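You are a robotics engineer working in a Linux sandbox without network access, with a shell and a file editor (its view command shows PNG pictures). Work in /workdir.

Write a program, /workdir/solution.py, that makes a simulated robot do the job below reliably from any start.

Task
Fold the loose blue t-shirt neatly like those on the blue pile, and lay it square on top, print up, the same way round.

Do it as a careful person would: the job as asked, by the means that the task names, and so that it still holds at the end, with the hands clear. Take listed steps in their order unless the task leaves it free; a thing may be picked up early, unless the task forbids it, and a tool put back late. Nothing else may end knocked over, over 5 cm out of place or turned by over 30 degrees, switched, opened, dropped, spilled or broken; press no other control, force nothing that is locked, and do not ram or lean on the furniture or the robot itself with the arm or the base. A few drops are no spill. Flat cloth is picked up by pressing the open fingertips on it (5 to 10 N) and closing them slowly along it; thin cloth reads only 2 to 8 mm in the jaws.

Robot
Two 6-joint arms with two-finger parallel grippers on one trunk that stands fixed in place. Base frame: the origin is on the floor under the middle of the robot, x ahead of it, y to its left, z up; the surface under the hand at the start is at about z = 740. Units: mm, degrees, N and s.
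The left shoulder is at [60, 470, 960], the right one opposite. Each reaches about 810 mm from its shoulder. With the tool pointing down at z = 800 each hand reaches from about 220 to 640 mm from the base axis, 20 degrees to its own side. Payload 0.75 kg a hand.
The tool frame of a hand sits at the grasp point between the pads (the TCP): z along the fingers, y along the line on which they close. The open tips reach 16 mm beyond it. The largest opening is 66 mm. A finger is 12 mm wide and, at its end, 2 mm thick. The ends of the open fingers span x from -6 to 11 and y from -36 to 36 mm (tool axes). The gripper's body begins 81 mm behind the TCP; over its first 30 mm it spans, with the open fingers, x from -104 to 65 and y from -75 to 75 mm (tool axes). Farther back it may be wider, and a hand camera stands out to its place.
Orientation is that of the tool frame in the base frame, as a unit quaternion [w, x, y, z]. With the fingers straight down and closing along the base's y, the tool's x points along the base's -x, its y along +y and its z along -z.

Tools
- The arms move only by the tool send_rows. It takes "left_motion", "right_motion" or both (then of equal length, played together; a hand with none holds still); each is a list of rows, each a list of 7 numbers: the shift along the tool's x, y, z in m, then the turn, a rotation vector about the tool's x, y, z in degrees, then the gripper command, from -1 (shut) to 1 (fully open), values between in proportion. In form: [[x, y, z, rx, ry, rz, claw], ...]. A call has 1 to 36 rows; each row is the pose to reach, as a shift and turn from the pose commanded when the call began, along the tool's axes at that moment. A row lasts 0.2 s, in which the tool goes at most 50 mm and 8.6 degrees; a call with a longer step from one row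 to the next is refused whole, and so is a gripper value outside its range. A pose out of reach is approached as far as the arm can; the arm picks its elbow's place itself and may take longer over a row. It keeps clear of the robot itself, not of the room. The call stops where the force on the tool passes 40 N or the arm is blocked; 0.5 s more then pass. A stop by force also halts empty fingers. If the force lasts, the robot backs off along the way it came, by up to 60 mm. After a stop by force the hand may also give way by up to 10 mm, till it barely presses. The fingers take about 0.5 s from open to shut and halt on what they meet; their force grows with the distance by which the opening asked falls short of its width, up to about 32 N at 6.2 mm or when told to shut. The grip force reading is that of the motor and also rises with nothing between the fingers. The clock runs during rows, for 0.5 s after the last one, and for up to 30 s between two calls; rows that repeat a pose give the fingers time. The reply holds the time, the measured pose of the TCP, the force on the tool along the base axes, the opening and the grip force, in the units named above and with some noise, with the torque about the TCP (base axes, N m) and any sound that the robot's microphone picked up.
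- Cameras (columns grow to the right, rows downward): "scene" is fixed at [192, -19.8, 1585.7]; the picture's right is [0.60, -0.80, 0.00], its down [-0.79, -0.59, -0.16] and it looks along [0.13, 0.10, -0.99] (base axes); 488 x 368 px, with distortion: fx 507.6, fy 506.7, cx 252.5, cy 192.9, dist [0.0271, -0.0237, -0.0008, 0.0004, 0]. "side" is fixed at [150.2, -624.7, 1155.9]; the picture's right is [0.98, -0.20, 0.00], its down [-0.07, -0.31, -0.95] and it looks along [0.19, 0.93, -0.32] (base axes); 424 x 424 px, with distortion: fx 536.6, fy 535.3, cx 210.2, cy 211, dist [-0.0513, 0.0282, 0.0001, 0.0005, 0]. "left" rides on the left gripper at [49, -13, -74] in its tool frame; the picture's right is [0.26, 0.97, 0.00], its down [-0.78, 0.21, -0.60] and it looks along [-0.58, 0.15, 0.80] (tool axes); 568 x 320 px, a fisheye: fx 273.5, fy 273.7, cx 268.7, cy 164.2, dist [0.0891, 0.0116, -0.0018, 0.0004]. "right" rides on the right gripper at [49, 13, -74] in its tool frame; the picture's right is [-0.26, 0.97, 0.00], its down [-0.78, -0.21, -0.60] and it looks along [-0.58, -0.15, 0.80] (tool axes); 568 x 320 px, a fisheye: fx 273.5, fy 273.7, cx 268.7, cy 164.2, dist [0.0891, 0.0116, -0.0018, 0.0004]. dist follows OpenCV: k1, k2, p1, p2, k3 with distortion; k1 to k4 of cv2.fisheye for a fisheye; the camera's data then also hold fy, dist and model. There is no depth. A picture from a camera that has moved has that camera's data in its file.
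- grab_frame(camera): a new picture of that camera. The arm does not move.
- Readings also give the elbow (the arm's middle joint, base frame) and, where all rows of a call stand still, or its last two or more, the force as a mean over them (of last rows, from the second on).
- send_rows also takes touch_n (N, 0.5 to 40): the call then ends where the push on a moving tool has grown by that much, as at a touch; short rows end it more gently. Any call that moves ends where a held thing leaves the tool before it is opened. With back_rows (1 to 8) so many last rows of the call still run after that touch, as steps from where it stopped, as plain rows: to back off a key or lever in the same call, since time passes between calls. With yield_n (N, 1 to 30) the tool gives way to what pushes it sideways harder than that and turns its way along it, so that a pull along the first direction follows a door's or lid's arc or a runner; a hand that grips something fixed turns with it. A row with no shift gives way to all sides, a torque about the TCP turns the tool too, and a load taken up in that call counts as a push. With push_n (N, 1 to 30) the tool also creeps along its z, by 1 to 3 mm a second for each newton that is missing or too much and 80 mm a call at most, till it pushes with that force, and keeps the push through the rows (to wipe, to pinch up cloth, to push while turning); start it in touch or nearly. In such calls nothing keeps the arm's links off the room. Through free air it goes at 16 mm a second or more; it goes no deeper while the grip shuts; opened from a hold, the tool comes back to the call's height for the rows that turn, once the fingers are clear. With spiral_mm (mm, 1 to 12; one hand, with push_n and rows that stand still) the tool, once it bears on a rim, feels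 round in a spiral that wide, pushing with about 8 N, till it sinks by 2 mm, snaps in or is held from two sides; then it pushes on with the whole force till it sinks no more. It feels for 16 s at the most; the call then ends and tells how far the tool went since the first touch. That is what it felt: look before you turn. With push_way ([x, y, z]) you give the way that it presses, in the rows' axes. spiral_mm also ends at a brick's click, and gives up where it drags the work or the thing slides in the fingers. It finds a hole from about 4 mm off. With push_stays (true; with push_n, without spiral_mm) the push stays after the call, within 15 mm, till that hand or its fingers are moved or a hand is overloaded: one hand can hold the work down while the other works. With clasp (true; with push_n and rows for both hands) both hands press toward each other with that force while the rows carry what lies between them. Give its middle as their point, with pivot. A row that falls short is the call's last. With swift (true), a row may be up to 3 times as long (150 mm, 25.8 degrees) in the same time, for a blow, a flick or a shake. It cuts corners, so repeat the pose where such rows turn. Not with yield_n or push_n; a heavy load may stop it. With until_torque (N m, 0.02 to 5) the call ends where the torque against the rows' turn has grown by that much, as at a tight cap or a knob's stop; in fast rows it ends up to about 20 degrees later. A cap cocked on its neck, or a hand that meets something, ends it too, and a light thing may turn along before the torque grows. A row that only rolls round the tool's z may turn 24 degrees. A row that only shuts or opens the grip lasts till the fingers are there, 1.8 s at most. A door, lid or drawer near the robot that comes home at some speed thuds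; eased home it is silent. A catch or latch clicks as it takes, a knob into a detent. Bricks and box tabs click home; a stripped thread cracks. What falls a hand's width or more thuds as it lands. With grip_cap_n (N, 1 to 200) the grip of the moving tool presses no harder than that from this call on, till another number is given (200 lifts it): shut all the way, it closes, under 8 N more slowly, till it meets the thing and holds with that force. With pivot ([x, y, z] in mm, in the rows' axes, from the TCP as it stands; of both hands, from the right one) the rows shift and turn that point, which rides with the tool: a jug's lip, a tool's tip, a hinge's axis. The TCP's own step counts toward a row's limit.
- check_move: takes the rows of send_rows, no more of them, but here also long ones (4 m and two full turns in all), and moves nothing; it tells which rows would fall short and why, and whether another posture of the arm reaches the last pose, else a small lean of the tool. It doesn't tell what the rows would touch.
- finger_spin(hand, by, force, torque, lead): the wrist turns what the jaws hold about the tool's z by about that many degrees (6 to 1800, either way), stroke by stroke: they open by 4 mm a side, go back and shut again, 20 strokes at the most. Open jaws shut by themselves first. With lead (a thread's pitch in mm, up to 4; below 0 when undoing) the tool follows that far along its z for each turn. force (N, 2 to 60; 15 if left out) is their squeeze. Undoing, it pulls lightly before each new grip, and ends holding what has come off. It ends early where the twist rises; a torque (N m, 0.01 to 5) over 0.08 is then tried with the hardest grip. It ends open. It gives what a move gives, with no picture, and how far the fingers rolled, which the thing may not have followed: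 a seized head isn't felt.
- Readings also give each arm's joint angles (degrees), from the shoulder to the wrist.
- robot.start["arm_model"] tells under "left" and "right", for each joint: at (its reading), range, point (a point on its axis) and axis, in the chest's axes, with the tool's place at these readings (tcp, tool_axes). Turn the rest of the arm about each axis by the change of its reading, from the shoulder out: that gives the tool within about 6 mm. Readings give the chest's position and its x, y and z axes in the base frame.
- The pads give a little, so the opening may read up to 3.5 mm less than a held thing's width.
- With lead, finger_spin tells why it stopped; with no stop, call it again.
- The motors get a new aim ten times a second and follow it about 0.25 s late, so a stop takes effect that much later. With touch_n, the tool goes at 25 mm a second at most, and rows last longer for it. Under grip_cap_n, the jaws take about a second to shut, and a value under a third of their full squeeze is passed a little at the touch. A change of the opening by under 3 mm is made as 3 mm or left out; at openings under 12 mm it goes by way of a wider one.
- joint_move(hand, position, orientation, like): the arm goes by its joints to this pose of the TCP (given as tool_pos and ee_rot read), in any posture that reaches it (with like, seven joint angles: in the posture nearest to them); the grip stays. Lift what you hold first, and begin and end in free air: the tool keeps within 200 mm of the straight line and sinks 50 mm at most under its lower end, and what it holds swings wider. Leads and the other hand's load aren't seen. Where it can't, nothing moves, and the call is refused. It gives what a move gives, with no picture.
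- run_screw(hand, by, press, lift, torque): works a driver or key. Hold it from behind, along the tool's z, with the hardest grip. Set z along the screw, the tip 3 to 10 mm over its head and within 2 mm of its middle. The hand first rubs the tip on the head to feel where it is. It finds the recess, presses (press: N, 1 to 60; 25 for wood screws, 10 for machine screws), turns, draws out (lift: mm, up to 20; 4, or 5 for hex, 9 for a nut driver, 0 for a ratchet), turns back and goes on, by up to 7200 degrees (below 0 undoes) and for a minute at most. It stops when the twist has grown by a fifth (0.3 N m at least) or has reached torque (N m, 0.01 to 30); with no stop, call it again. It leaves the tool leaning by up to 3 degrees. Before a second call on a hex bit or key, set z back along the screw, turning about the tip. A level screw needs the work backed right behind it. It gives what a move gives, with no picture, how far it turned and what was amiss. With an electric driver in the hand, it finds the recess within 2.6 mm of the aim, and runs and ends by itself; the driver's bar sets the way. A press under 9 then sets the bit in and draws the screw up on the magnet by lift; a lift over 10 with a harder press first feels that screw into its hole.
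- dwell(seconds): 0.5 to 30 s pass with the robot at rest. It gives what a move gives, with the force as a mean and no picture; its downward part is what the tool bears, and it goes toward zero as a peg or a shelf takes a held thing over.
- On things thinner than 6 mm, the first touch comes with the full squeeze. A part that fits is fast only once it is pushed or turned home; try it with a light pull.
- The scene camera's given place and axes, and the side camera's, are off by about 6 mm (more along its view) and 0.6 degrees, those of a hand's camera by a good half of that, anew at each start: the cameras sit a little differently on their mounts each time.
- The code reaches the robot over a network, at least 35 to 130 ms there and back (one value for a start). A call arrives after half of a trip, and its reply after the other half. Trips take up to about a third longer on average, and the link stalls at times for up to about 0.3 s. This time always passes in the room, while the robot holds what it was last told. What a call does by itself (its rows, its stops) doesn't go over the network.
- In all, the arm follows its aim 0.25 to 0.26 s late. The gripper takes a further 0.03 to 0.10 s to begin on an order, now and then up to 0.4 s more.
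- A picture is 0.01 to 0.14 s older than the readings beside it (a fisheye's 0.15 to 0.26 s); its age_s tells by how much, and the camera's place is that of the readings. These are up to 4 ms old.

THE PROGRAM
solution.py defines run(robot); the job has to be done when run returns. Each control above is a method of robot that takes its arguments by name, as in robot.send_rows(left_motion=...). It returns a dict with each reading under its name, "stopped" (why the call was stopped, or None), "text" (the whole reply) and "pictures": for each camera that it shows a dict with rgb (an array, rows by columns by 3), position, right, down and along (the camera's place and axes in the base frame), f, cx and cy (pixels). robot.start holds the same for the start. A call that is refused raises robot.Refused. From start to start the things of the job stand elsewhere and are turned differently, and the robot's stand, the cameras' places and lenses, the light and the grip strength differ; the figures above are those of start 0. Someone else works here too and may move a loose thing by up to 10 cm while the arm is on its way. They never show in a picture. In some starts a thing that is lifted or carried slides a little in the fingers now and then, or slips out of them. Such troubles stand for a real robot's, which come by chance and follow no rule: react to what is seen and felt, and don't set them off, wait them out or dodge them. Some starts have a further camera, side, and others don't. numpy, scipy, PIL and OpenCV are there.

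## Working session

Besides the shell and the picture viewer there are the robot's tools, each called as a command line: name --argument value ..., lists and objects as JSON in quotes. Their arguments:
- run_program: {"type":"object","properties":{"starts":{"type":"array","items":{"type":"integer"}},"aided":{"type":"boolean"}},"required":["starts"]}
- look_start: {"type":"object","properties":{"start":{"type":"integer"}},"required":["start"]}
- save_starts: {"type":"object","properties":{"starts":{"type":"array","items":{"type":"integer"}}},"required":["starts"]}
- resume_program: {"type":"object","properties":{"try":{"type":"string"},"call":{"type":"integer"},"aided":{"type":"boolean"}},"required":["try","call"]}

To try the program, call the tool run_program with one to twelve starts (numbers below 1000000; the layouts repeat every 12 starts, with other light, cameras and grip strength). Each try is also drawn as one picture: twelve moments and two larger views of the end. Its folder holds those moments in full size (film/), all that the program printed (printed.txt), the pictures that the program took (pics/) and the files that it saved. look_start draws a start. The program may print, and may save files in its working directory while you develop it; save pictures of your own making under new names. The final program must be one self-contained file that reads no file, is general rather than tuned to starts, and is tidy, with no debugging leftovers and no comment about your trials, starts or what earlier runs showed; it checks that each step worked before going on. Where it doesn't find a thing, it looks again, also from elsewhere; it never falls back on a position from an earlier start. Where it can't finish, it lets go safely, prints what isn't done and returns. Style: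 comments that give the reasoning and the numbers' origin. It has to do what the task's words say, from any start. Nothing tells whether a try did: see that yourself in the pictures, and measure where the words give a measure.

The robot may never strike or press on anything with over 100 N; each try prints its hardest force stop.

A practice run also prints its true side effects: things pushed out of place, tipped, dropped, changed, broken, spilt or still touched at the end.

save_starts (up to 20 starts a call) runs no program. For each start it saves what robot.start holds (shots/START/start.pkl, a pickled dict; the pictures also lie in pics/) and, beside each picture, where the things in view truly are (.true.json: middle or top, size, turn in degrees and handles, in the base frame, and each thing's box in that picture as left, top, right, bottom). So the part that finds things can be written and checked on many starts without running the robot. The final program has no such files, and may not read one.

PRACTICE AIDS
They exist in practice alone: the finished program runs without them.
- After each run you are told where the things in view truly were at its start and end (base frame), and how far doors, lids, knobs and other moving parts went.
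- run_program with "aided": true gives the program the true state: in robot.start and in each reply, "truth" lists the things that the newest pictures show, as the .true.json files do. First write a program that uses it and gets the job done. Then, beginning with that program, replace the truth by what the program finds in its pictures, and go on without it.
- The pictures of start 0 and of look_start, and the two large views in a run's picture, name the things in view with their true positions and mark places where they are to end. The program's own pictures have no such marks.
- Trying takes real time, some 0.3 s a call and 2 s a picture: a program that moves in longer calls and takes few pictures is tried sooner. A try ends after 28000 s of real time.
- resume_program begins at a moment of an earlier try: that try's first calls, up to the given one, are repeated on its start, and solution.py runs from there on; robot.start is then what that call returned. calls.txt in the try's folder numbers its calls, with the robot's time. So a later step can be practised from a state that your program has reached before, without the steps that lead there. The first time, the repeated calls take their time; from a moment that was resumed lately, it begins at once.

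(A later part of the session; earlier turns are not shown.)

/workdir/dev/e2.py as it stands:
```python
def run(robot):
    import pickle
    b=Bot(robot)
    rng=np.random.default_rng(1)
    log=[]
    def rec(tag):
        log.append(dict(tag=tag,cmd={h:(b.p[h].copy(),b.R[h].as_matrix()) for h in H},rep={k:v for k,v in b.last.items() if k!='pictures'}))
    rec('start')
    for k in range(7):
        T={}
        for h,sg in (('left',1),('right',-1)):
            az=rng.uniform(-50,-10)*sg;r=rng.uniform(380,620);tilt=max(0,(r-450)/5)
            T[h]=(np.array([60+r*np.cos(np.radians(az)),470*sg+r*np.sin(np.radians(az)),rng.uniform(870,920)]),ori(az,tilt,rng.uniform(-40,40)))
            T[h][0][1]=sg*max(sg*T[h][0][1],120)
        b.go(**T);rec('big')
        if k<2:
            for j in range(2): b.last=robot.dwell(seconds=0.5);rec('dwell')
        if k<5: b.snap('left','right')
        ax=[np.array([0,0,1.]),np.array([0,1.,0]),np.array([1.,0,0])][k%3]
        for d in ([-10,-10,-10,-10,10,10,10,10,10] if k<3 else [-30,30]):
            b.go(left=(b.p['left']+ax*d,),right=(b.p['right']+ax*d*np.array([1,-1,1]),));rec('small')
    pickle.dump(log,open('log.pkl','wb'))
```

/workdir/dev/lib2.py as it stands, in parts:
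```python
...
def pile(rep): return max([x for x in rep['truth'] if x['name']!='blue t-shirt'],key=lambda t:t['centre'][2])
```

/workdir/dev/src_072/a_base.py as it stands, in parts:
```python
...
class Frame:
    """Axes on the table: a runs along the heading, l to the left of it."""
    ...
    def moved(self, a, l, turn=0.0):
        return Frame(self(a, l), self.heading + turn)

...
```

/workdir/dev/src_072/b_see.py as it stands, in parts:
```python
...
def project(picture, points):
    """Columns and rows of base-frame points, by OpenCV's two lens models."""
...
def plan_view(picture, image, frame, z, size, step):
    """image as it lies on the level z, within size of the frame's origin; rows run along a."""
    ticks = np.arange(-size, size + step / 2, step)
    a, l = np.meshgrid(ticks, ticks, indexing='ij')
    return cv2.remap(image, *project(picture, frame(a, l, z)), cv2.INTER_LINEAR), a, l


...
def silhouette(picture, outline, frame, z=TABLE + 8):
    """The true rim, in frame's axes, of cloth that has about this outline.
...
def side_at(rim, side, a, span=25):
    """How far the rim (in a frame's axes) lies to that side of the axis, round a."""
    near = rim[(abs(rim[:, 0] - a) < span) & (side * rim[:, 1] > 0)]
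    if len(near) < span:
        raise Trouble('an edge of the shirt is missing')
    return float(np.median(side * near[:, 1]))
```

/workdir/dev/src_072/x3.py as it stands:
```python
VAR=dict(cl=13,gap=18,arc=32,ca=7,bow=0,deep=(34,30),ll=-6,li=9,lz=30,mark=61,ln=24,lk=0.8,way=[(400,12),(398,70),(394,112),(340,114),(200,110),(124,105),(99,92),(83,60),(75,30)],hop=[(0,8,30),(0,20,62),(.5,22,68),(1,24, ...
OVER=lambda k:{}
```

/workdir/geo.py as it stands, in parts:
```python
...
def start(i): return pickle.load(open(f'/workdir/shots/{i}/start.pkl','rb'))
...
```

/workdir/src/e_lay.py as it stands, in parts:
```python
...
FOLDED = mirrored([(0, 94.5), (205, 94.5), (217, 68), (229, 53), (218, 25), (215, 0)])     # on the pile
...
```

```bash
cd /workdir && cat src/e_lay.py src/f_run.py src/dev.py src/x3.py mk.py
```

```text
# ------------------------------------------------------------------ laying

# The frame of a folded shirt has its origin in the middle of the fold and heads for the collar.
FOLDED = mirrored([(0, 94.5), (205, 94.5), (217, 68), (229, 53), (218, 25), (215, 0)])     # on the pile
CAMERA = np.array([47.0, -13.0, -90.0])     # the left hand's camera from its tips, tool axes
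PILE_TOP = TABLE + 62       # three shirts of 21 mm
# Lifted by its side, the shirt's open corner droops, and the pile's wall would tuck it under. So the
# shirt is towed on this much too far out, where that corner hangs past the pile, and drawn back after.
OVERHANG = 60
BALANCE = 102       # from the fold to abreast of the middle of the weight


def find_packet(arms, frame):
    """The frame and the rim of the folded shirt, which lies about in this frame, and its rainbow's place."""
    picture = arms.picture('scene')
    frame = locate(picture, FOLDED, frame, 120, 32, TABLE + 14)
    rim = silhouette(picture, FOLDED, frame, TABLE + 14)
    fold = np.median(rim[(abs(rim[:, 1]) < 60) & (rim[:, 0] < 100), 0])
    log('packet', frame.moved(fold, 0).origin[:2].round(), frame.heading, np.ptp(rim, axis=0).round())  #DEV
    return frame.moved(fold, 0), rim - (fold, 0), picture


def look_down(arms, place):
    """A picture from straight above this place; the camera looks down when the hand leans by 45 degrees."""
    rot = posture(90, -45)
    tip = np.r_[place[:2], 1130] - rot.apply(CAMERA)
    # Coming always from the same side, the joints' play lies the same way in each picture.
    arms.play({'left': [pose('left', tip + (40, -40, -30), posture(80, -37), 66), pose('left', tip, rot, 66)]})
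    return arms.picture('left')


def find_pile(arms):
    """The frame of the pile's top shirt, to within the few centimetres that a hand's camera is off."""
    for place in ((380, 460), (380, 660), (560, 460), (560, 660), (380, 280)):
        for _ in range(3):
            picture = look_down(arms, place)
            frame, fit = match(picture, FOLDED, Frame(place, 0).moved(-115, 0), (115, 0), 260, 180, range(-90, 90, 6), 6, PILE_TOP)
            log('pile?', place, frame(115, 0)[:2].round(), frame.heading, round(fit, 2))  #DEV
            if fit < 0.6 or np.linalg.norm(frame(115, 0)[:2] - place) < 45:
                break
            place = frame(115, 0)[:2]
        frame, fit = match(picture, FOLDED, frame, (115, 0), 170, 12, np.arange(-6, 6.1), 1.5, PILE_TOP)
        log('pile', frame(115, 0)[:2].round(), frame.heading, round(fit, 2))  #DEV
        truth('pile')  #DEV
        if fit > 0.8:
            # The rainbow stands 55 mm from the fold; the other way round it would lie beyond the middle.
            if rainbow(picture, frame, PILE_TOP).origin[0] > 100:
                raise Trouble('the pile heads toward the robot')
            return frame
    raise Trouble('the pile was not found')


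def survey_pile(arms, frame):
    """The pile's frame as the left hand reads it in the posture in which it lays the shirt down."""
    far = Spot('left', FOLDED, frame, (205, 94.5), 0, 66, 43, PILE_TOP, PILE_TOP)
    shoulder = sight(arms, far, (120, 70, 30))
    near = Spot('left', FOLDED, far.frame, (40, 94.5), 0, 66, 43, PILE_TOP, PILE_TOP, straight=True)
    heading = bearing(shoulder - sight(arms, near, (30,)))
    arms.play({'left': near.above([90])})
    log('survey', Frame(shoulder, heading)(-90, -94.5).round(), round(heading, 1))  #DEV
    return Frame(shoulder, heading).moved(-205, -94.5)


def turn_round(arms, frame, pile):
    """Tows the shirt by the middle of its fold to the pile's right, and swings it round there."""
    arms.park(['left'])
    frame, rim, _ = find_packet(arms, frame)
    grip = Spot('left', rim, frame, (0, 0), -270, 44, 27, z=TABLE + 12, thick=30, roll=4, straight=True)
    pinch(arms, [grip], within=7)
    unmoved(arms, FOLDED, frame, 36, TABLE + 14)
    ell, low = 165, TABLE + 25
    start, goal = grip.frame(ell + grip.got[0], grip.got[1]), pile(ell + OVERHANG, -315)
    goal[0] = np.clip(goal[0], 410, 560)
    while pile.local(goal)[1] > -315:
        goal[1] -= 2
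    way, heading = bearing(goal - start), max(pile.heading, -8)
    axles = ([(start, t) for t in np.linspace(frame.heading - 180, way, 8)]
             + [(start + (goal - start) * u, way) for u in np.linspace(0, 1, 10)[1:]]
             + [(goal, t) for t in np.linspace(way, heading + 188, 22)[1:]])
    arms.play({'left': [pose('left', axle + ell * unit(t) + [0, 0, low], posture(t - 90), spare=35) for axle, t in axles]})
    show(arms, 'turned', ['left'])  #DEV
    let_go(arms, ['left'], 40, away={'left': VAR['at'] * unit(heading + 188)})
    arms.play({'left': [pose('left', np.r_[goal[:2], TABLE + 190], posture(20), 66)]})
    arms.park(['left'])
    return Frame(goal, heading).moved(-ell, 0)


def take_side(arms, frame, rim):
    """Pinches both halves at the shirt's left side, abreast of the middle of its weight."""
    corner = Spot('left', rim, frame, (0, side_at(rim, 1, 30)), 0, 44, 26, z=TABLE + 18, thick=30, roll=4)
    sight(arms, corner, (90, 50, 24))
    grip = Spot('left', rim, corner.frame, (BALANCE, side_at(rim, 1, BALANCE)), 0, 66, VAR['sb'],
                z=TABLE + 12, thick=30, roll=4, straight=True)
    # One half alone reads about 4 mm in the jaws, and would be pulled off the other.
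    pinch(arms, [grip], within=7, thinnest=5.5, give=10)
    unmoved(arms, FOLDED, frame, 36, TABLE + 14)
    log('got', grip.got.round(), (grip.frame.origin - frame.origin).round())  #DEV
    return grip


def tow_onto(arms, frame, pile):
    """Tows the shirt by its side up onto the pile. It follows like a trailer, with its axle 130 mm behind."""
    frame, rim, _ = find_packet(arms, frame)
    truth('round')  #DEV
    pile = survey_pile(arms, pile)
    log('P', pile.origin, pile.heading, 'W', frame.origin, frame.heading)  #DEV
    return tow(arms, take_side(arms, frame, rim), pile)


def tow(arms, grip, pile):
    check('tow', arms, grip, pile, MARK[0])  #DEV
    ell = 130
    begun, arrive = grip.frame.heading + 90, pile.heading + 90
    last = grip.got[1] + VAR['fin']
    start, end = grip.frame(*grip.got) - (2 + ell) * unit(begun), pile(grip.got[0] + OVERHANG, last) - ell * unit(arrive)
    u = np.linspace(0, 1, 200)[:, None]
    span = np.linalg.norm(end - start)
    axle = ((1 - u) ** 3 * start + 3 * u * (1 - u) ** 2 * (start + 0.2 * span * unit(begun))
            + 3 * u ** 2 * (1 - u) * (end - 0.6 * span * unit(arrive)) + u ** 3 * end)
    travel = np.array([bearing(step) for step in np.gradient(axle, axis=0)])
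    tips = axle + ell * np.array([unit(t) for t in travel])
    across = pile.local(tips)[:, 1]
    tips[:, 2] = PILE_TOP + np.interp(across, *np.transpose(VAR['climb'] + [(last - 18, VAR['hi']), (last, 18)]))
    length = np.r_[0, np.cumsum(np.linalg.norm(np.diff(tips, axis=0), axis=1))]
    picks = np.searchsorted(length, np.linspace(0, length[-1] - 1e-6, 2 + int(length[-1] / 34)))
    arms.play({'left': [pose('left', tips[i], posture(travel[i] - 90 + grip.azimuth), spare=35) for i in picks]})
    show(arms, 'laid', ['left'])  #DEV
    let_go(arms, ['left'], 40, away={'left': VAR['al'] * unit(arrive)})
    return pile


def on_pile(picture, pile, mark):
    """The shirt's frame in the pile's axes. Blue on blue it is hard to see, but its rainbow stands at mark on it."""
    # Towing draws the upper half, and the rainbow with it, 10 mm toward the fold.
    return rainbow(picture, pile, PILE_TOP + 28).moved(VAR['pa'] - mark[0], -mark[1])


def misfit(lies):
    """How far the corners of a shirt with this frame, in the pile's axes, are from lying evenly on it."""
    corners = FOLDED[[0, 1, -2, -1]]
    return np.linalg.norm(lies(*corners.T)[:, :2] - corners, axis=1)


def best_draw(lies):
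    """The place on the fold to take, and the pull, that leave the shirt squarest. Off the middle, a pull turns it."""
    def end(l, pull):
        return dragged(lies, (18, l), pull, 65, BALANCE)

    plans = [(l, np.array([-lies.origin[0], aside, 0])) for l in range(-55, 41, 5) for aside in range(-30, 31, 6)]
    plans = [(l, pull - (end(l, pull).origin[0], 0, 0)) for l, pull in plans]
    return min(plans, key=lambda plan: (misfit(end(*plan)) ** 2).mean() + (plan[0] / 8) ** 2)


def view_pile(arms, pile, mark):
    """Where the pile is in the pictures from above it, by its near end, which still shows; and how the shirt lies on it."""
    picture = look_down(arms, pile(95, 0))
    truth('over')  #DEV
    seen, fit = match(picture, FOLDED, pile, (20, 0), 130, 45, range(-14, 15, 2), 1.5, PILE_TOP, focus=60)
    lies = on_pile(picture, seen, mark)
    log('over', (seen(20, 0) - pile(20, 0)).round(), round(seen.heading - pile.heading), round(fit, 2), 'lies', lies.origin[:2].round(), lies.heading)  #DEV
    if fit < 0.7 or abs(lies(BALANCE, 0)[1]) > 60:
        raise Trouble('the shirt did not get onto the pile')
    return seen, lies


def draw_fold(arms, pile, lies):
    """Draws the shirt by its fold toward the pile's."""
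    l, pull = best_draw(lies)
    log('draw', l, pull.round())  #DEV
    # In this posture the hand finds its own frame of the pile, from the near left corner.
    grip = Spot('left', FOLDED, pile, (0, 94.5), 90, VAR['po'], 0, PILE_TOP + 12, PILE_TOP, thick=20, roll=4)
    grip.at = np.array([0, 60.0])
    sight(arms, grip, (90, 50, 24))
    # The side that was towed lies thicker, which puts the middle of the drag 11 mm to the left.
    grip.edge, grip.straight, grip.at = np.array([0, 45.0]), True, lies(VAR['pb'] - VAR['po'] / 2, l + VAR['pl'])[:2]
    pinch(arms, [grip], within=7)
    arms.play({'left': [pose('left', grip.frame(*(grip.got + u * pull[:2]), grip.top + grip.rise + 14), grip.rot)
                        for u in np.linspace(0, 1, 6)]})
    show(arms, 'drawn', ['left'])  #DEV
    let_go(arms, ['left'], 40, away={'left': -VAR['ad'] * pile.axes[0]})


def draw_square(arms, pile, mark):
    """Draws the shirt back until it lies square on the pile."""
    seen, lies = persist(arms, view_pile, pile, mark)
    for _ in range(3):
        if lies.origin[0] < 16:
            break
        try:
            draw_fold(arms, Frame(pile(20, 0), seen.heading).moved(-20, 0), lies)
        except Trouble as trouble:
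            log('TROUBLE draw', trouble)  #DEV
            arms.clear()
        lies = on_pile(look_down(arms, pile(95, 0)), seen, mark)
        log('lies', lies.origin[:2].round(), lies.heading, misfit(lies).round())  #DEV
    truth('end')  #DEV
    look_down(arms, pile(160, 0))  #DEV
    if np.abs(lies(114, 0)[:2] - (114, 0)).max() > 25 or abs(lies.heading) > 18:
        raise Trouble('the shirt does not lie square on the pile')


# ----------------------------------------------------------------- the job

def persist(arms, step, *known):
    """Each step begins by looking, and checks what it sees. So after trouble it can let go and begin again."""
    for tries in range(3):
        try:
            return step(arms, *known)
        except Trouble as trouble:
            log('TROUBLE', step.__name__, trouble)  #DEV
            if tries == 2:
                raise
            arms.clear()


def run(robot):
    VAR.update(OVER(which(robot))); log(VAR); robot = count(robot)  #DEV
    arms = Arms(robot)
    try:
        arms.park()
        side, frame, lies = persist(arms, fold_first_side)
        frame = persist(arms, fold_second_side, side, frame, lies)
        frame = persist(arms, fold_in_half, frame)
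        frame, _, picture = persist(arms, find_packet, frame)
        truth('half')  #DEV
        mark = rainbow(picture, frame, TABLE + 28).origin[:2]
        MARK[0] = mark  #DEV
        pile = persist(arms, find_pile)
        frame = persist(arms, turn_round, frame, pile)
        pile = persist(arms, tow_onto, frame, pile)
        draw_square(arms, pile, mark)
        arms.park()
    except (Trouble, robot.Refused) as trouble:
        print('The shirt is not folded on the pile:', trouble)
        arms.clear()

def log(*a):
    with open('log.txt','a') as f: print(*a,file=f)
def show(arms,tag,hs=HANDS):
    l=arms.last
    log(tag,'t',l['time_s'],*[f"| {h[0]} {arms.goal[h][0].round(0)} e{arms.lag(h).round(0)} F{np.round(l[h+'_contact_force'])} w{l[h+'_gripper_width']}" for h in hs])
TRUTH={};N=[0]
def dev_picture(rep):
    N[0]+='scene' in rep['pictures']
    for t in rep.get('truth',[]):
        if t['name']=='blue t-shirt':TRUTH['shirt']=t
        elif t['centre'][2]>785:TRUTH['pile']=t
def truth(tag):
    log('MARK',tag,N[0])
    if 'pile' in TRUTH and tag in('pile','pivot','over','laid','end','end2'):log('PILE',tag,TRUTH['pile']['centre'],TRUTH['pile']['yaw']+90)
    if 'shirt' in TRUTH:log('TRUTH',tag,{k:(np.round(v).astype(int).tolist()) for k,v in TRUTH['shirt'].items() if k in('corners','top_z','own_corners','neck')})
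def which(robot):
    p=np.array(robot.start['left_tool_pos']);return KEYS[min(KEYS,key=lambda k:np.linalg.norm(p-k))]
MARK=[None]
def freeze(o):
    if isinstance(o,Frame):return ('F',o.origin[:2].tolist(),o.heading)
    if isinstance(o,Spot):return ('S',freeze(o.__dict__))
    if isinstance(o,Rot):return ('R',o.as_quat().tolist())
    if isinstance(o,np.ndarray):return ('A',o.tolist())
    if isinstance(o,dict):return ('D',{k:freeze(v) for k,v in o.items()})
    if isinstance(o,(list,tuple)):return ('L',[freeze(v) for v in o])
    return ('V',o.item() if isinstance(o,np.generic) else o)
def thaw(t):
    k,v=t[:2]
    if k=='F':return Frame(v,t[2])
    if k=='S':s=Spot.__new__(Spot);s.__dict__.update(thaw(v));return s
    return {'R':lambda:Rot.from_quat(v),'A':lambda:np.array(v),'D':lambda:{a:thaw(b) for a,b in v.items()},'L':lambda:[thaw(b) for b in v],'V':lambda:v}[k]()
CALLS=[0]
def count(robot):
    class W:
        start=robot.start;Refused=robot.Refused
        def __getattr__(s,n):CALLS[0]+=1;return getattr(robot,n)
    return W()
def check(name,arms,*args):
    open('ck_%s.txt'%name,'w').write(repr(freeze([name,CALLS[0],arms.goal,arms.scene_error,args,TRUTH])));log('CHECK',name,CALLS[0])
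VAR=dict(cl=13,gap=18,arc=32,ca=7,bow=0,deep=(34,30),ll=-6,li=9,lz=30,mark=61,ln=24,lk=0.8,way=[(400,12),(398,60),(390,105),(340,114),(200,110),(139,105),(114,92),(98,60),(90,30)],hop=[(0,8,30),(0,20,62),(.5,22,68),(1,24,62),(1,8,30),(1,0,0)],ac=22,at=22,al=28,ad=22,sb=56,fin=6,hi=48,climb=[(-150,-37),(-130,10),(-110,45),(-85,62),(-50,62),(20,55)],po=54,pb=26,pa=4,pl=11)
OVER=lambda k:{}
import sys,pickle,glob,os
keys={tuple(pickle.load(open(f,'rb'))['left_tool_pos']):int(f.split('/')[1]) for f in glob.glob('shots/*/start.pkl')}
fs=sorted(glob.glob('src/[a-z]_*.py'))
src=''.join(open(f).read() for f in fs)
if sys.argv[1:]==['final']:
    src=''.join(l for l in src.splitlines(True) if '#DEV' not in l)
else:
    src+=open('src/dev.py').read()+f"KEYS={keys!r}\n"+''.join(open('src/'+a+'.py').read()+'\n' for a in sys.argv[1:])
open('solution.py','w').write(src);compile(src,'s','exec')
```

```bash
cd /workdir && cat t6.py s2.sh e2.py && ls runs/073_start34 runs/073_start34/pics | head -80 && sh s2.sh 073 | head -120
```

```text
import glob,cv2,numpy as np,re,sys,ast
from geo import *
def log(*a):pass
exec(open('src/a_base.py').read());exec(open('src/b_see.py').read());exec(open('src/e_lay.py').read())
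ims=[]
for r in sys.argv[1].split(','):
    r='runs/'+r.replace('_','_start');L=open(r+'/log.txt').read()
    ps=[p for p in map(loadpic,sorted(glob.glob(r+'/pics/*left.png'))[1:]) if p['position'][2]>1060 and p['along'][2]<-.9]
    mk=np.array(re.findall(r'MARK half.*?rainbow \S+ \(array\(\[ *(\S+), +(\S+) *\]',L,re.S)[0],float)
    x,y,h=map(float,re.findall(r'^P \[ *(\S+) +(\S+) .*?\] (\S+)',L,re.M)[-1]);P=Frame((x,y),h);n=len(re.findall(r'^pile\?',L,re.M))
    seen,fit=match(ps[n],FOLDED,P,(20,0),130,45,range(-14,15,2),1.5,PILE_TOP,focus=60);row=[]
    for p,z in((ps[n],802),(ps[-2],802),(ps[-1],802)):
        im=np.ascontiguousarray(plan_view(p,np.ascontiguousarray(p['rgb'][:,:,::-1]),seen.moved(120,0),z,150,.8)[0][::-1,::-1])
        def px(q,zz):
            c=seen.local(np.array(p['position']));q=c+(q[:,:2]-c)*(p['position'][2]-z)/(p['position'][2]-zz)
            return np.round(np.c_[150-q[:,1],270-q[:,0]]/.8).astype('i4')
        cv2.polylines(im,[px(FOLDED,802)],1,(0,255,255))
        b=rainbow(p,seen,PILE_TOP+28).moved(4-mk[0],-mk[1]);cv2.polylines(im,[px(b(*FOLDED.T),815)],1,(0,0,255))
        cv2.putText(im,r[5:]+' %d %d'%tuple(mk),(3,14),0,0.45,(0,255,255),1);row.append(im)
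    ims.append(np.vstack(row))
cv2.imwrite('m.png',np.hstack(ims))
for r in $(ls -d runs/$1* | sort -t t -k3 -n); do echo "== ${r#runs/} $(grep -E "TROUBLE|STOP|MISS|SHORT|REBASE|^shut|^strip|^over|^lies|^draw |  fold|^packet" $r/log.txt | sed -E 's/^shut.* (w[0-9.]+) \|.* (w[0-9.]+)$/\1,\2/; s/^shut.* (w[0-9.]+)$/\1/; s/^strip.* w /W/; s/off.*//; s/^over.*lies/over/; s/^packet.* (\[[^]]*\])$/P\1/; s/  fold \[ *([0-9]+)[^ ]* +([0-9]+)[^]]*\] [0-9]+ hem/f\1,\2 h/; s/aside /a/; s/\. /  /g; s/\.\]/]/g' | cut -c1-130 | tr -s ' ' | tr '\n' ';')"; done
# the last top views (over, end) of runs, rectified about the packet's true place, scale 1.2 px/mm
import glob,cv2,numpy as np,re,sys,ast,json
from geo import *
exec(open('src/a_base.py').read());exec(open('src/b_see.py').read())
ims=[];n=int(sys.argv[3]) if sys.argv[3:] else 2
for r in sorted(sum((glob.glob(f'runs/{q}*') for q in sys.argv[1].split(',')),[]),key=lambda r:(r[:8],int(r.split('start')[1]))):
    L=open(r+'/log.txt').read()
    m=re.findall(r'PILE end \[(\S+), (\S+), \S+ (\S+)',L)
    if not m:continue
    x,y,h=map(float,m[-1]);F=Frame((x,y),h).moved(-114.5,0)
    m0=re.findall(r'PILE \w+ \[(\S+), (\S+), \S+ (\S+)',L)
    T=ast.literal_eval(re.findall(r'TRUTH end (.*)',L)[-1]);c=F.local(np.array(T['corners'],float));c=c[np.lexsort((c[:,1]>0,c[:,0]>110))]
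    print(r[5:],'drag',(F.local(np.array([x,y]))-F.local(np.array(m0[0][:2],float))).round(),round(h-float(m0[0][2])),'corners',c.round().astype(int).tolist(),'yaw',round(bearing(c[1]-c[0])-90),'hem',F.local(np.array(T['own_corners'][:2],float)).round().astype(int).tolist(),'neck',F.local(np.array(T['neck'],float)).round(),'top',T['top_z'])
    ps=[p for p in map(loadpic,sorted(glob.glob(r+'/pics/*left.png'))[1:]) if p['position'][2]>1060 and p['along'][2]<-.9]
    for p in [ps[-3],ps[-1]][-n:] if len(ps)>2 else ps[-n:]:
        im=np.ascontiguousarray(plan_view(p,np.ascontiguousarray(p['rgb'][:,:,::-1]),F.moved(125,0),822,160,1)[0][::-1,::-1])
        cv2.putText(im,r[5:8]+' '+r.split('start')[1],(3,14),0,0.45,(0,255,255),1);im[315:317,10:199]=(0,255,255);im[50:279,3:5]=(0,255,255);ims.append(im)
c=int(sys.argv[2])
while len(ims)%c:ims.append(ims[0]*0)
cv2.imwrite('m.png',np.vstack([np.hstack(ims[i:i+c]) for i in range(0,len(ims),c)]))
runs/073_start34:
calls.txt
ck_lay_over.txt
ck_tow.txt
film
film.png
log.txt
pics
printed.txt
solution.py

runs/073_start34/pics:
000_left.json
000_left.png
000_right.json
000_right.png
000_scene.json
000_scene.png
000_side.json
000_side.png
002_scene.json
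002_scene.png
004_left.json
004_left.png
008_left.json
008_left.png
012_left.json
012_left.png
016_left.json
016_left.png
019_scene.json
019_scene.png
022_scene.json
022_scene.png
024_left.json
024_left.png
028_left.json
028_left.png
030_scene.json
030_scene.png
033_scene.json
033_scene.png
035_scene.json
035_scene.png
039_scene.json
039_scene.png
041_right.json
041_right.png
045_right.json
045_right.png
048_scene.json
048_scene.png
051_scene.json
051_scene.png
053_scene.json
053_scene.png
055_scene.json
055_scene.png
059_scene.json
059_scene.png
061_right.json
061_right.png
065_right.json
065_right.png
074_scene.json
074_scene.png
076_left.json
076_left.png
077_right.json
077_right.png
081_left.json
081_left.png
082_right.json
082_right.png
084_scene.json
084_scene.png
087_left.json
087_left.png
088_right.json
088_right.png
== 073_start34 STOPPED stopped in row 1 (left hand): the force on the tool passed its limit at 40 N (the readings are from after the stop); the c;STOP in shut;w2.9;TROUBLE fold_first_side the shirt was moved;w2.5;w3.4;W[183, 184, 183, 182, 186] ;w3.6;W[179, 184, 186, 184, 185] ;w3.4,w3.4;f237,242 h 44;f221,222 h 62;P[231 203];P[231 203];w3.6;P[231 201];w8.1;over [54 1] 3.0;draw -10 [-54 0 0];w4.0;lies [-8 -8] 6.0 [19 23 14 7];
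== 073_start36 w2.4;w2.0;W[187, 188, 184, 187, 192] ;w3.4;W[182, 187, 188, 188, 191] ;w3.6,w2.0;f221,215 h 20;f208,212 h 80;P[238 212];P[239 213];w3.4;P[238 214];w9.6;over [49 11] -5.0;draw 0 [-49 -12 0];w4.0;lies [ -6 -12] 6.0 [20 19 10 13];
== 073_start37 w2.0;w1.7;W[181, 183, 184, 183, 188] ;w4.2;W[177, 184, 187, 185, 188] ;w3.1,w2.5;f195,210 h 8;f209,209 h 76;P[231 204];P[231 205];w3.6;P[233 211];w11.5;over [52 7] -4.0;draw 5 [-53 -6 0];w3.9;lies [ -6 -26] 10.0 [35 26 13 27];
== 073_start38 w2.2;w2.2;W[184, 185, 183, 181, 184] ;w2.2;W[184, 186, 185, 182, 183] ;w3.2,w2.9;f236,239 h 44;f220,220 h 66;P[231 209];P[232 209];w3.6;P[228 210];w8.3;over [42 2] -3.0;draw 10 [-42 0 0];w4.0;lies [-8 1] 2.0 [11 14 9 5];
== 073_start40 w2.4;w2.4;W[189, 191, 188, 186, 188] ;w5.1;W[189, 189, 189, 187, 189] ;w3.3,w3.0;f238,240 h 46;f223,228 h 60;P[229 209];P[229 209];w5.1;P[227 211];w10.5;over [50 8] 5.0;draw -30 [-52 -12 0];STOPPED stopped in row 1 (left hand): the force on the tool passed its limit at 40 N (the readings are from after the stop); the c;STOP in shut;STOPPED stopped in row 4 (left hand): the force on the tool passed its limit at 40 N (the readings are from after the stop); the c;TROUBLE draw a move was stopped: stopped in row 4 (left hand): the force on the tool passed its limit at 40 N (the readings are fr;lies [52 6] 4.0 [46 49 62 59];draw -20 [-53 -6 0];w3.3;SHORT ["left hand out of reach, approached as far as the arm can: row 3 (row 3: the arm would meet the robot's body; short by 6.0 ;SHORT ["left hand out of reach, approached as far as the arm can: row 1 (row 1: the arm would meet the robot's body; short by 17.0;SHORT ["left hand out of reach, approached as far as the arm can: row 1 (row 1: the arm would meet the robot's body; short by 20.0;lies [-9 9] -1.0 [12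 9 12 14];
== 073_start41 w2.6;w2.6;W[186, 189, 186, 184, 186] ;w4.9;W[180, 186, 187, 187, 186] ;w3.5,w0.0;MISS ['right'];w3.5;f245,248 h 50;f233,235 h 60;P[229 210];P[229 210];w3.5;P[233 209];w9.0;over [55 15] -7.0;draw 0 [-55 -12 0];w5.8;lies [-11 -9] 1.0 [15 14 11 13];
```

View /workdir/m.png

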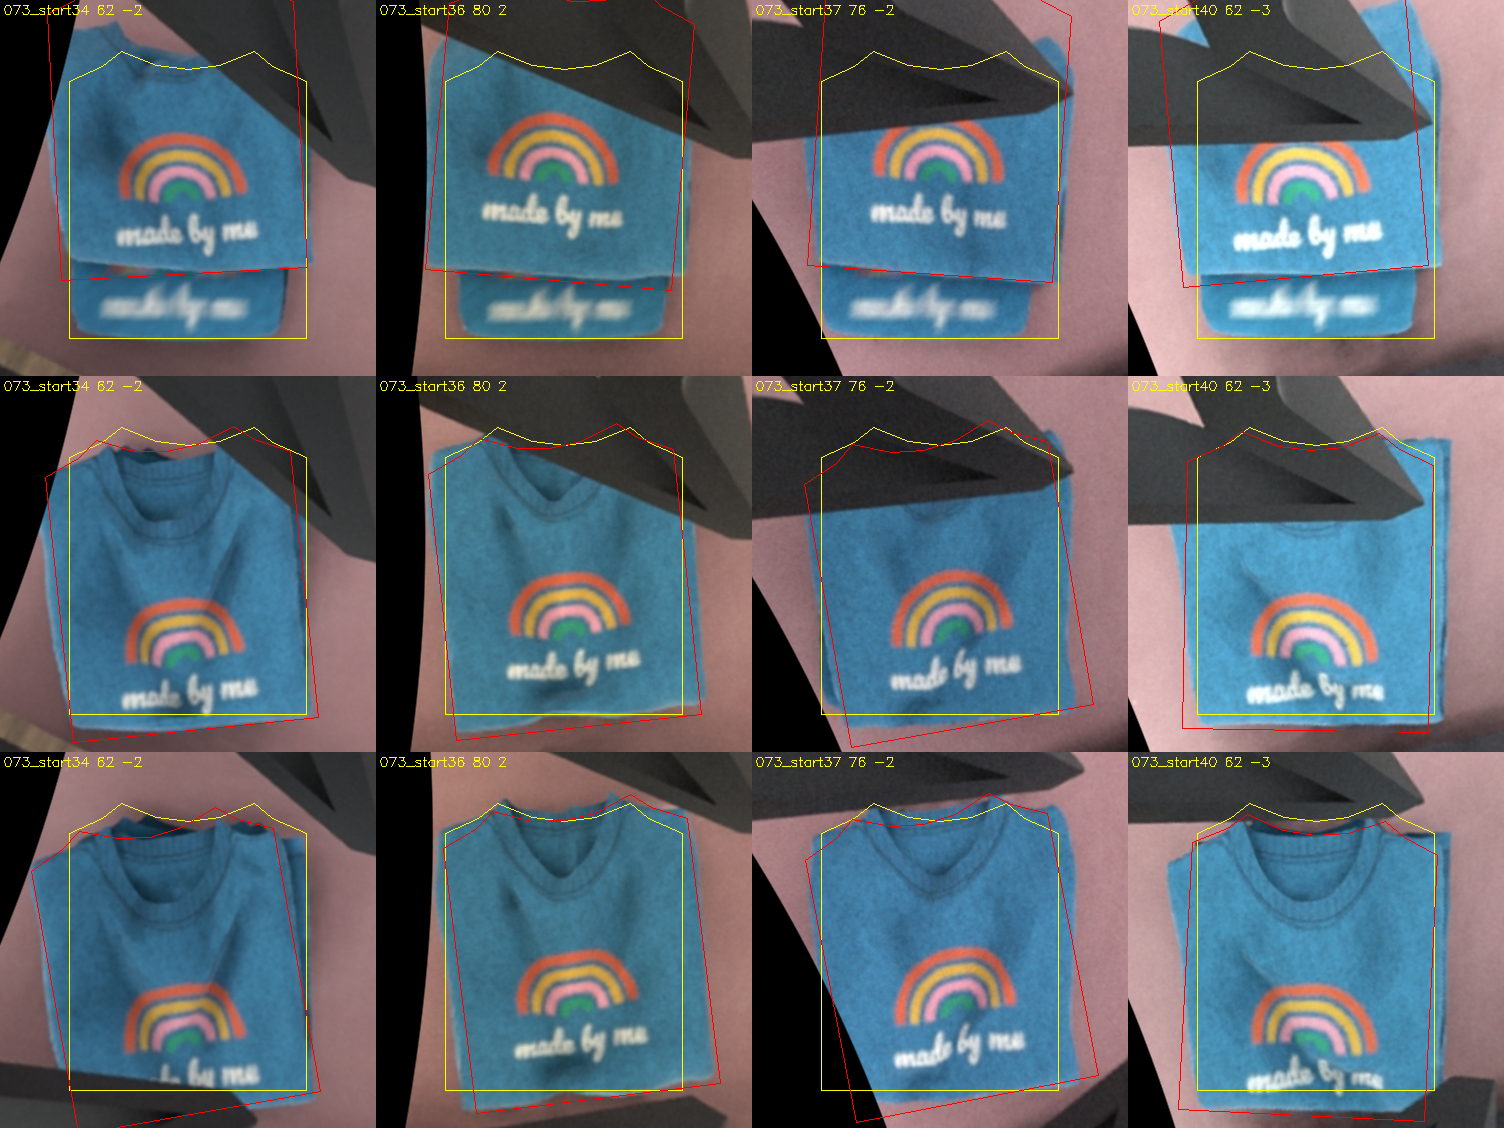

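```bash
cd /workdir && cat > t7.py <<'EOF'
# bare pile (last find_pile picture) and the view before the draw, both in the fitted frame
import glob,cv2,numpy as np,re,sys,ast
from geo import *
def log(*a):pass
exec(open('src/a_base.py').read());exec(open('src/b_see.py').read());exec(open('src/e_lay.py').read())
ims=[]
for r in sys.argv[1].split(','):
    r='runs/'+r.replace('_','_start');L=open(r+'/log.txt').read()
    ps=[p for p in map(loadpic,sorted(glob.glob(r+'/pics/*left.png'))[1:]) if p['position'][2]>1060 and p['along'][2]<-.9]
    n=len(re.findall(r'^pile\?',L,re.M))
    x,y,h=map(float,re.findall(r'^pile \[ *(\S+) +(\S+?)\] (\S+)',L,re.M)[-1]);P=Frame((x,y),h).moved(-115,0)
    p=ps[n-1];row=[]
    im=np.ascontiguousarray(plan_view(p,np.ascontiguousarray(p['rgb'][:,:,::-1]),P.moved(120,0),802,150,.8)[0][::-1,::-1])
    cv2.polylines(im,[np.round(np.c_[150-FOLDED[:,1],270-FOLDED[:,0]]/.8).astype('i4')],1,(0,255,255))
    rim=silhouette(p,FOLDED,P,802)
    print(r,[(a,round(side_at(rim,1,a,6)),round(side_at(rim,-1,a,6))) for a in (12,25,40,60,100,140,180)],np.median(rim[(abs(rim[:,1])<60)&(rim[:,0]<100),0]),rim[:,0].max(), re.findall(r'PILE pile.*',L)[-1],(x,y,h))
    cv2.putText(im,r[5:],(3,14),0,0.45,(0,255,255),1);ims.append(im)
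cv2.imwrite('m.png',np.vstack([np.hstack(ims[:3]),np.hstack(ims[3:])]))
EOF
python t7.py 073_34,073_36,073_37,073_38,073_40,073_41; python e2.py 073 6 >/tmp/o; cat /tmp/o; python t7.py 073_34,073_36,073_37,073_38,073_40,073_41 >/dev/null
```

```text
runs/073_start34 [(12, 84, 71), (25, 93, 73), (40, 93, 75), (60, 93, 75), (100, 94, 78), (140, 92, 80), (180, 91, 94)] 1.5 229.5 PILE pile [371.0, 412.0, 792.0] 20.0 (359.0, 410.0, 23.0)
runs/073_start36 [(12, 84, 65), (25, 92, 68), (40, 92, 70), (60, 92, 71), (100, 92, 75), (140, 91, 77), (180, 90, 77)] 1.5 229.5 PILE pile [363.0, 419.0, 792.0] 2.0 (357.0, 433.0, 8.0)
runs/073_start37 [(12, 72, 86), (25, 75, 89), (40, 75, 90), (60, 76, 91), (100, 79, 92), (140, 79, 93), (180, 95, 92)] -1.5 229.5 PILE pile [372.0, 536.0, 792.0] -26.0 (381.0, 563.0, -25.0)
runs/073_start38 [(12, 70, 83), (25, 73, 86), (40, 74, 87), (60, 74, 88), (100, 75, 91), (140, 74, 92), (180, 74, 88)] -0.5 229.5 PILE pile [398.0, 500.0, 792.0] -25.0 (403.0, 522.0, -25.0)
runs/073_start40 [(12, 72, 94), (25, 86, 85), (40, 88, 86), (60, 88, 86), (100, 92, 89), (140, 93, 91), (180, 94, 90)] 2.5 229.5 PILE pile [339.0, 468.0, 792.0] -16.0 (349.0, 438.0, -16.0)
runs/073_start41 [(12, 60, 74), (25, 92, 76), (40, 94, 78), (60, 92, 80), (100, 92, 85), (140, 90, 89), (180, 87, 91)] 2.5 229.5 PILE pile [395.0, 393.0, 792.0] 0.0 (387.0, 384.0, 8.0)
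073_start34 drag [1. 9.] 5 corners [[9, -104], [-4, 75], [207, -92], [177, 110]] yaw 4 hem [[185, 72], [202, -73]] neck [204.  15.] top 845
073_start36 drag [ 0. 11.] 5 corners [[21, -112], [-1, 77], [231, -89], [207, 102]] yaw 7 hem [[173, 75], [191, -67]] neck [230.   4.] top 841
073_start37 drag [ 0. 11.] 5 corners [[18, -119], [1, 56], [232, -94], [198, 90]] yaw 5 hem [[187, 51], [187, -87]] neck [228.   3.] top 840
073_start38 drag [ 1. 10.] 5 corners [[10, -106], [3, 76], [214, -92], [186, 102]] yaw 2 hem [[191, 65], [199, -69]] neck [213.   5.] top 842
073_start40 drag [-1.  8.] 3 corners [[7, -105], [2, 75], [207, -112], [204, 78]] yaw 2 hem [[201, 54], [202, -93]] neck [206.  -7.] top 841
073_start41 drag [0. 6.] 3 corners [[-2, -90], [-2, 89], [199, -104], [196, 92]] yaw 0 hem [[191, 66], [196, -69]] neck [203.   0.] top 841
```

View /workdir/m.png

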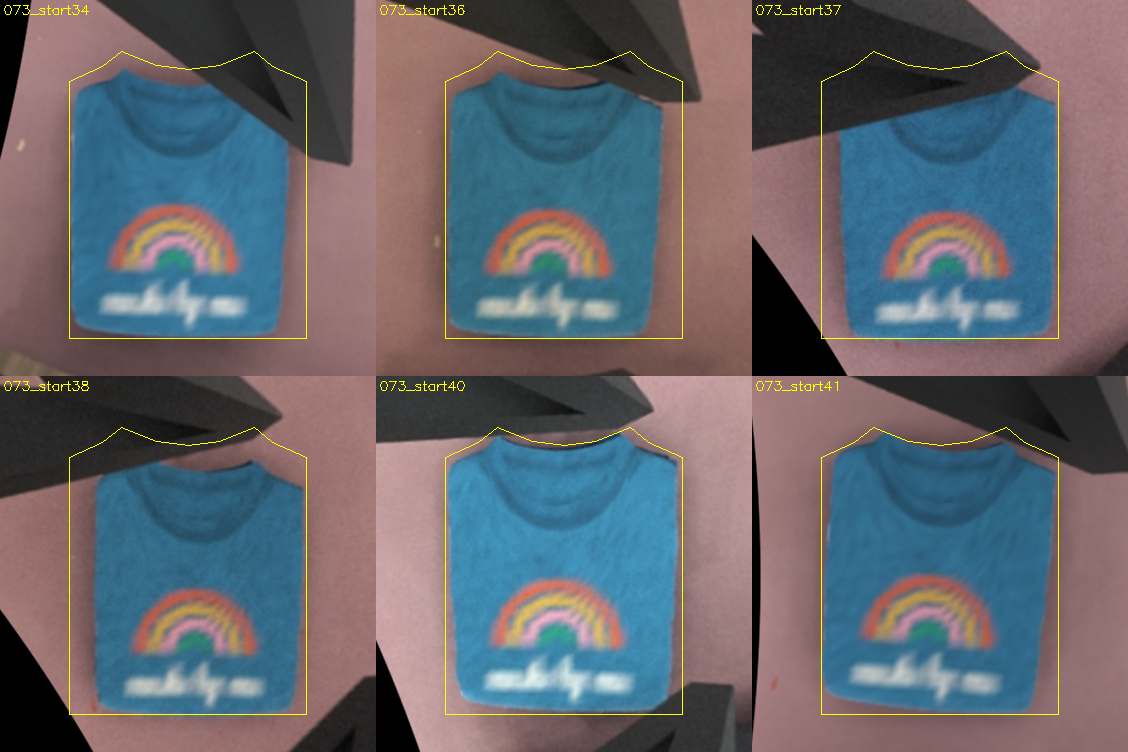

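```bash
cd /workdir && cat geo.py | head -40; python - <<'EOF'
import json,glob
for s in (34,36,37,38,40,41):
    f=glob.glob(f'shots/{s}/pics/*scene.true.json')[0]
    d=json.load(open(f));d=d if isinstance(d,list) else d.get('things',d)
    print(s,[{k:v for k,v in t.items() if k in('name','centre','size','yaw','top_z')} for t in d if t['name']!='blue t-shirt'])
EOF
cat > t8.py <<'EOF'
import glob,cv2,numpy as np,json,sys,pickle
from geo import *
def log(*a):pass
exec(open('src/a_base.py').read());exec(open('src/b_see.py').read());exec(open('src/e_lay.py').read())
ims=[]
for s in range(100):
    st=pickle.load(open(f'shots/{s}/start.pkl','rb'));p=st['pictures']['scene']
    d=json.load(open(glob.glob(f'shots/{s}/pics/*scene.true.json')[0]));d=d if isinstance(d,list) else d.get('things',d)
    t=[t for t in d if t['name']!='blue t-shirt' and t['centre'][2]>785]
    if not t:continue
    t=t[0];P=Frame(t['centre'],t['yaw']+90).moved(-114.5,0)
    u,v=project(p,P(*FOLDED.T,802))
    if u.min()<3 or v.min()<3 or u.max()>p['rgb'].shape[1]-3 or v.max()>p['rgb'].shape[0]-3:continue
    im=np.ascontiguousarray(plan_view(p,np.ascontiguousarray(p['rgb'][:,:,::-1]),P.moved(120,0),798,150,1)[0][::-1,::-1])
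    cv2.polylines(im,[np.round(np.c_[150-FOLDED[:,1],270-FOLDED[:,0]]).astype('i4')],1,(0,255,255))
    cv2.putText(im,str(s),(3,14),0,0.45,(0,255,255),1);ims.append(im)
print(len(ims));ims=ims[:10]
while len(ims)%5:ims.append(ims[0]*0)
cv2.imwrite('m.png',np.vstack([np.hstack(ims[i:i+5]) for i in range(0,len(ims),5)]))
EOF
python t8.py
```

```text
import numpy as np,cv2,pickle,json
def project(p,P):
    P=np.asarray(P,float);d=P-np.asarray(p['position'])
    x=d@np.asarray(p['right']);y=d@np.asarray(p['down']);z=d@np.asarray(p['along'])
    k=np.asarray(p.get('dist',[0]*5),float)
    if p.get('model')=='fisheye':
        r=np.hypot(x,y)+1e-9;t=np.arctan2(r,z);t2=t*t
        td=t*(1+t2*(k[0]+t2*(k[1]+t2*(k[2]+t2*k[3]))));a,b=x/r*td,y/r*td;ok=t<1.35
    else:
        ok=z>1;z=np.where(ok,z,1);x=x/z;y=y/z;r2=x*x+y*y;ok&=r2<1.2
        s=1+r2*(k[0]+r2*(k[1]+r2*k[4]))
        a=x*s+2*k[2]*x*y+k[3]*(r2+2*x*x);b=y*s+k[2]*(r2+2*y*y)+2*k[3]*x*y
    return np.where(ok,p['cx']+p['f']*a,-1e4),np.where(ok,p['cy']+p.get('fy',p['f'])*b,-1e4)
def top(p,z=742,xr=(50,850),yr=(-500,750),s=1.0):
    xs=np.arange(xr[1],xr[0],-s);ys=np.arange(yr[1],yr[0],-s)
    Y,X=np.meshgrid(ys,xs);u,v=project(p,np.stack([X,Y,np.full_like(X,z)],-1))
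    return cv2.remap(np.ascontiguousarray(p['rgb'][:,:,::-1]),u.astype('f4'),v.astype('f4'),cv2.INTER_CUBIC)
def grid(im,xr=(50,850),yr=(-500,750),s=1.0,step=100):
    for x in range(-1000,1000,step):
        if xr[0]<x<xr[1]:
            r=int((xr[1]-x)/s);im[r,::4]=255;cv2.putText(im,str(x),(0,r),0,0.4,(0,255,255),1)
    for y in range(-1000,1000,step):
        if yr[0]<y<yr[1]:
            c=int((yr[1]-y)/s);im[::4,c]=255;cv2.putText(im,str(y),(c,10),0,0.4,(0,255,255),1)
    return im
def start(i): return pickle.load(open(f'/workdir/shots/{i}/start.pkl','rb'))
def loadpic(fn):
    p=json.load(open(fn[:-4]+'.json'));p['rgb']=cv2.imread(fn)[:,:,::-1];return p
34 [{'name': 'folded blue t-shirt', 'centre': [371.0, 412.0, 792.0], 'size': [189.0, 229.0, 21.0], 'yaw': -70.0}, {'name': 'folded blue t-shirt', 'centre': [382.0, 411.0, 771.0], 'size': [189.0, 229.0, 21.0], 'yaw': -68.0}, {'name': 'folded blue t-shirt', 'centre': [374.0, 416.0, 750.0], 'size': [189.0, 229.0, 21.0], 'yaw': -71.0}]
36 [{'name': 'folded blue t-shirt', 'centre': [363.0, 419.0, 792.0], 'size': [189.0, 229.0, 21.0], 'yaw': -88.0}, {'name': 'folded blue t-shirt', 'centre': [376.0, 420.0, 771.0], 'size': [189.0, 229.0, 21.0], 'yaw': -87.0}, {'name': 'folded blue t-shirt', 'centre': [369.0, 423.0, 750.0], 'size': [189.0, 229.0, 21.0], 'yaw': -90.0}]
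37 [{'name': 'folded blue t-shirt', 'centre': [372.0, 536.0, 792.0], 'size': [189.0, 229.0, 21.0], 'yaw': -116.0}, {'name': 'folded blue t-shirt', 'centre': [379.0, 533.0, 771.0], 'size': [189.0, 229.0, 21.0], 'yaw': -115.0}, {'name': 'folded blue t-shirt', 'centre': [376.0, 541.0, 750.0], 'size': [189.0, 229.0, 21.0], 'yaw': -117.0}]
38 [{'name': 'folded blue t-shirt', 'centre': [398.0, 500.0, 792.0], 'size': [189.0, 229.0, 21.0], 'yaw': -115.0}, {'name': 'folded blue t-shirt', 'centre': [405.0, 496.0, 771.0], 'size': [189.0, 229.0, 21.0], 'yaw': -113.0}, {'name': 'folded blue t-shirt', 'centre': [401.0, 505.0, 750.0], 'size': [189.0, 229.0, 21.0], 'yaw': -116.0}]
40 [{'name': 'folded blue t-shirt', 'centre': [339.0, 468.0, 792.0], 'size': [189.0, 229.0, 21.0], 'yaw': -106.0}, {'name': 'folded blue t-shirt', 'centre': [347.0, 460.0, 771.0], 'size': [189.0, 229.0, 21.0], 'yaw': -105.0}, {'name': 'folded blue t-shirt', 'centre': [342.0, 469.0, 750.0], 'size': [189.0, 229.0, 21.0], 'yaw': -108.0}]
41 [{'name': 'folded blue t-shirt', 'centre': [395.0, 393.0, 792.0], 'size': [189.0, 229.0, 21.0], 'yaw': -90.0}, {'name': 'folded blue t-shirt', 'centre': [407.0, 392.0, 771.0], 'size': [189.0, 229.0, 21.0], 'yaw': -89.0}, {'name': 'folded blue t-shirt', 'centre': [399.0, 396.0, 750.0], 'size': [189.0, 229.0, 21.0], 'yaw': -92.0}]
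6
```

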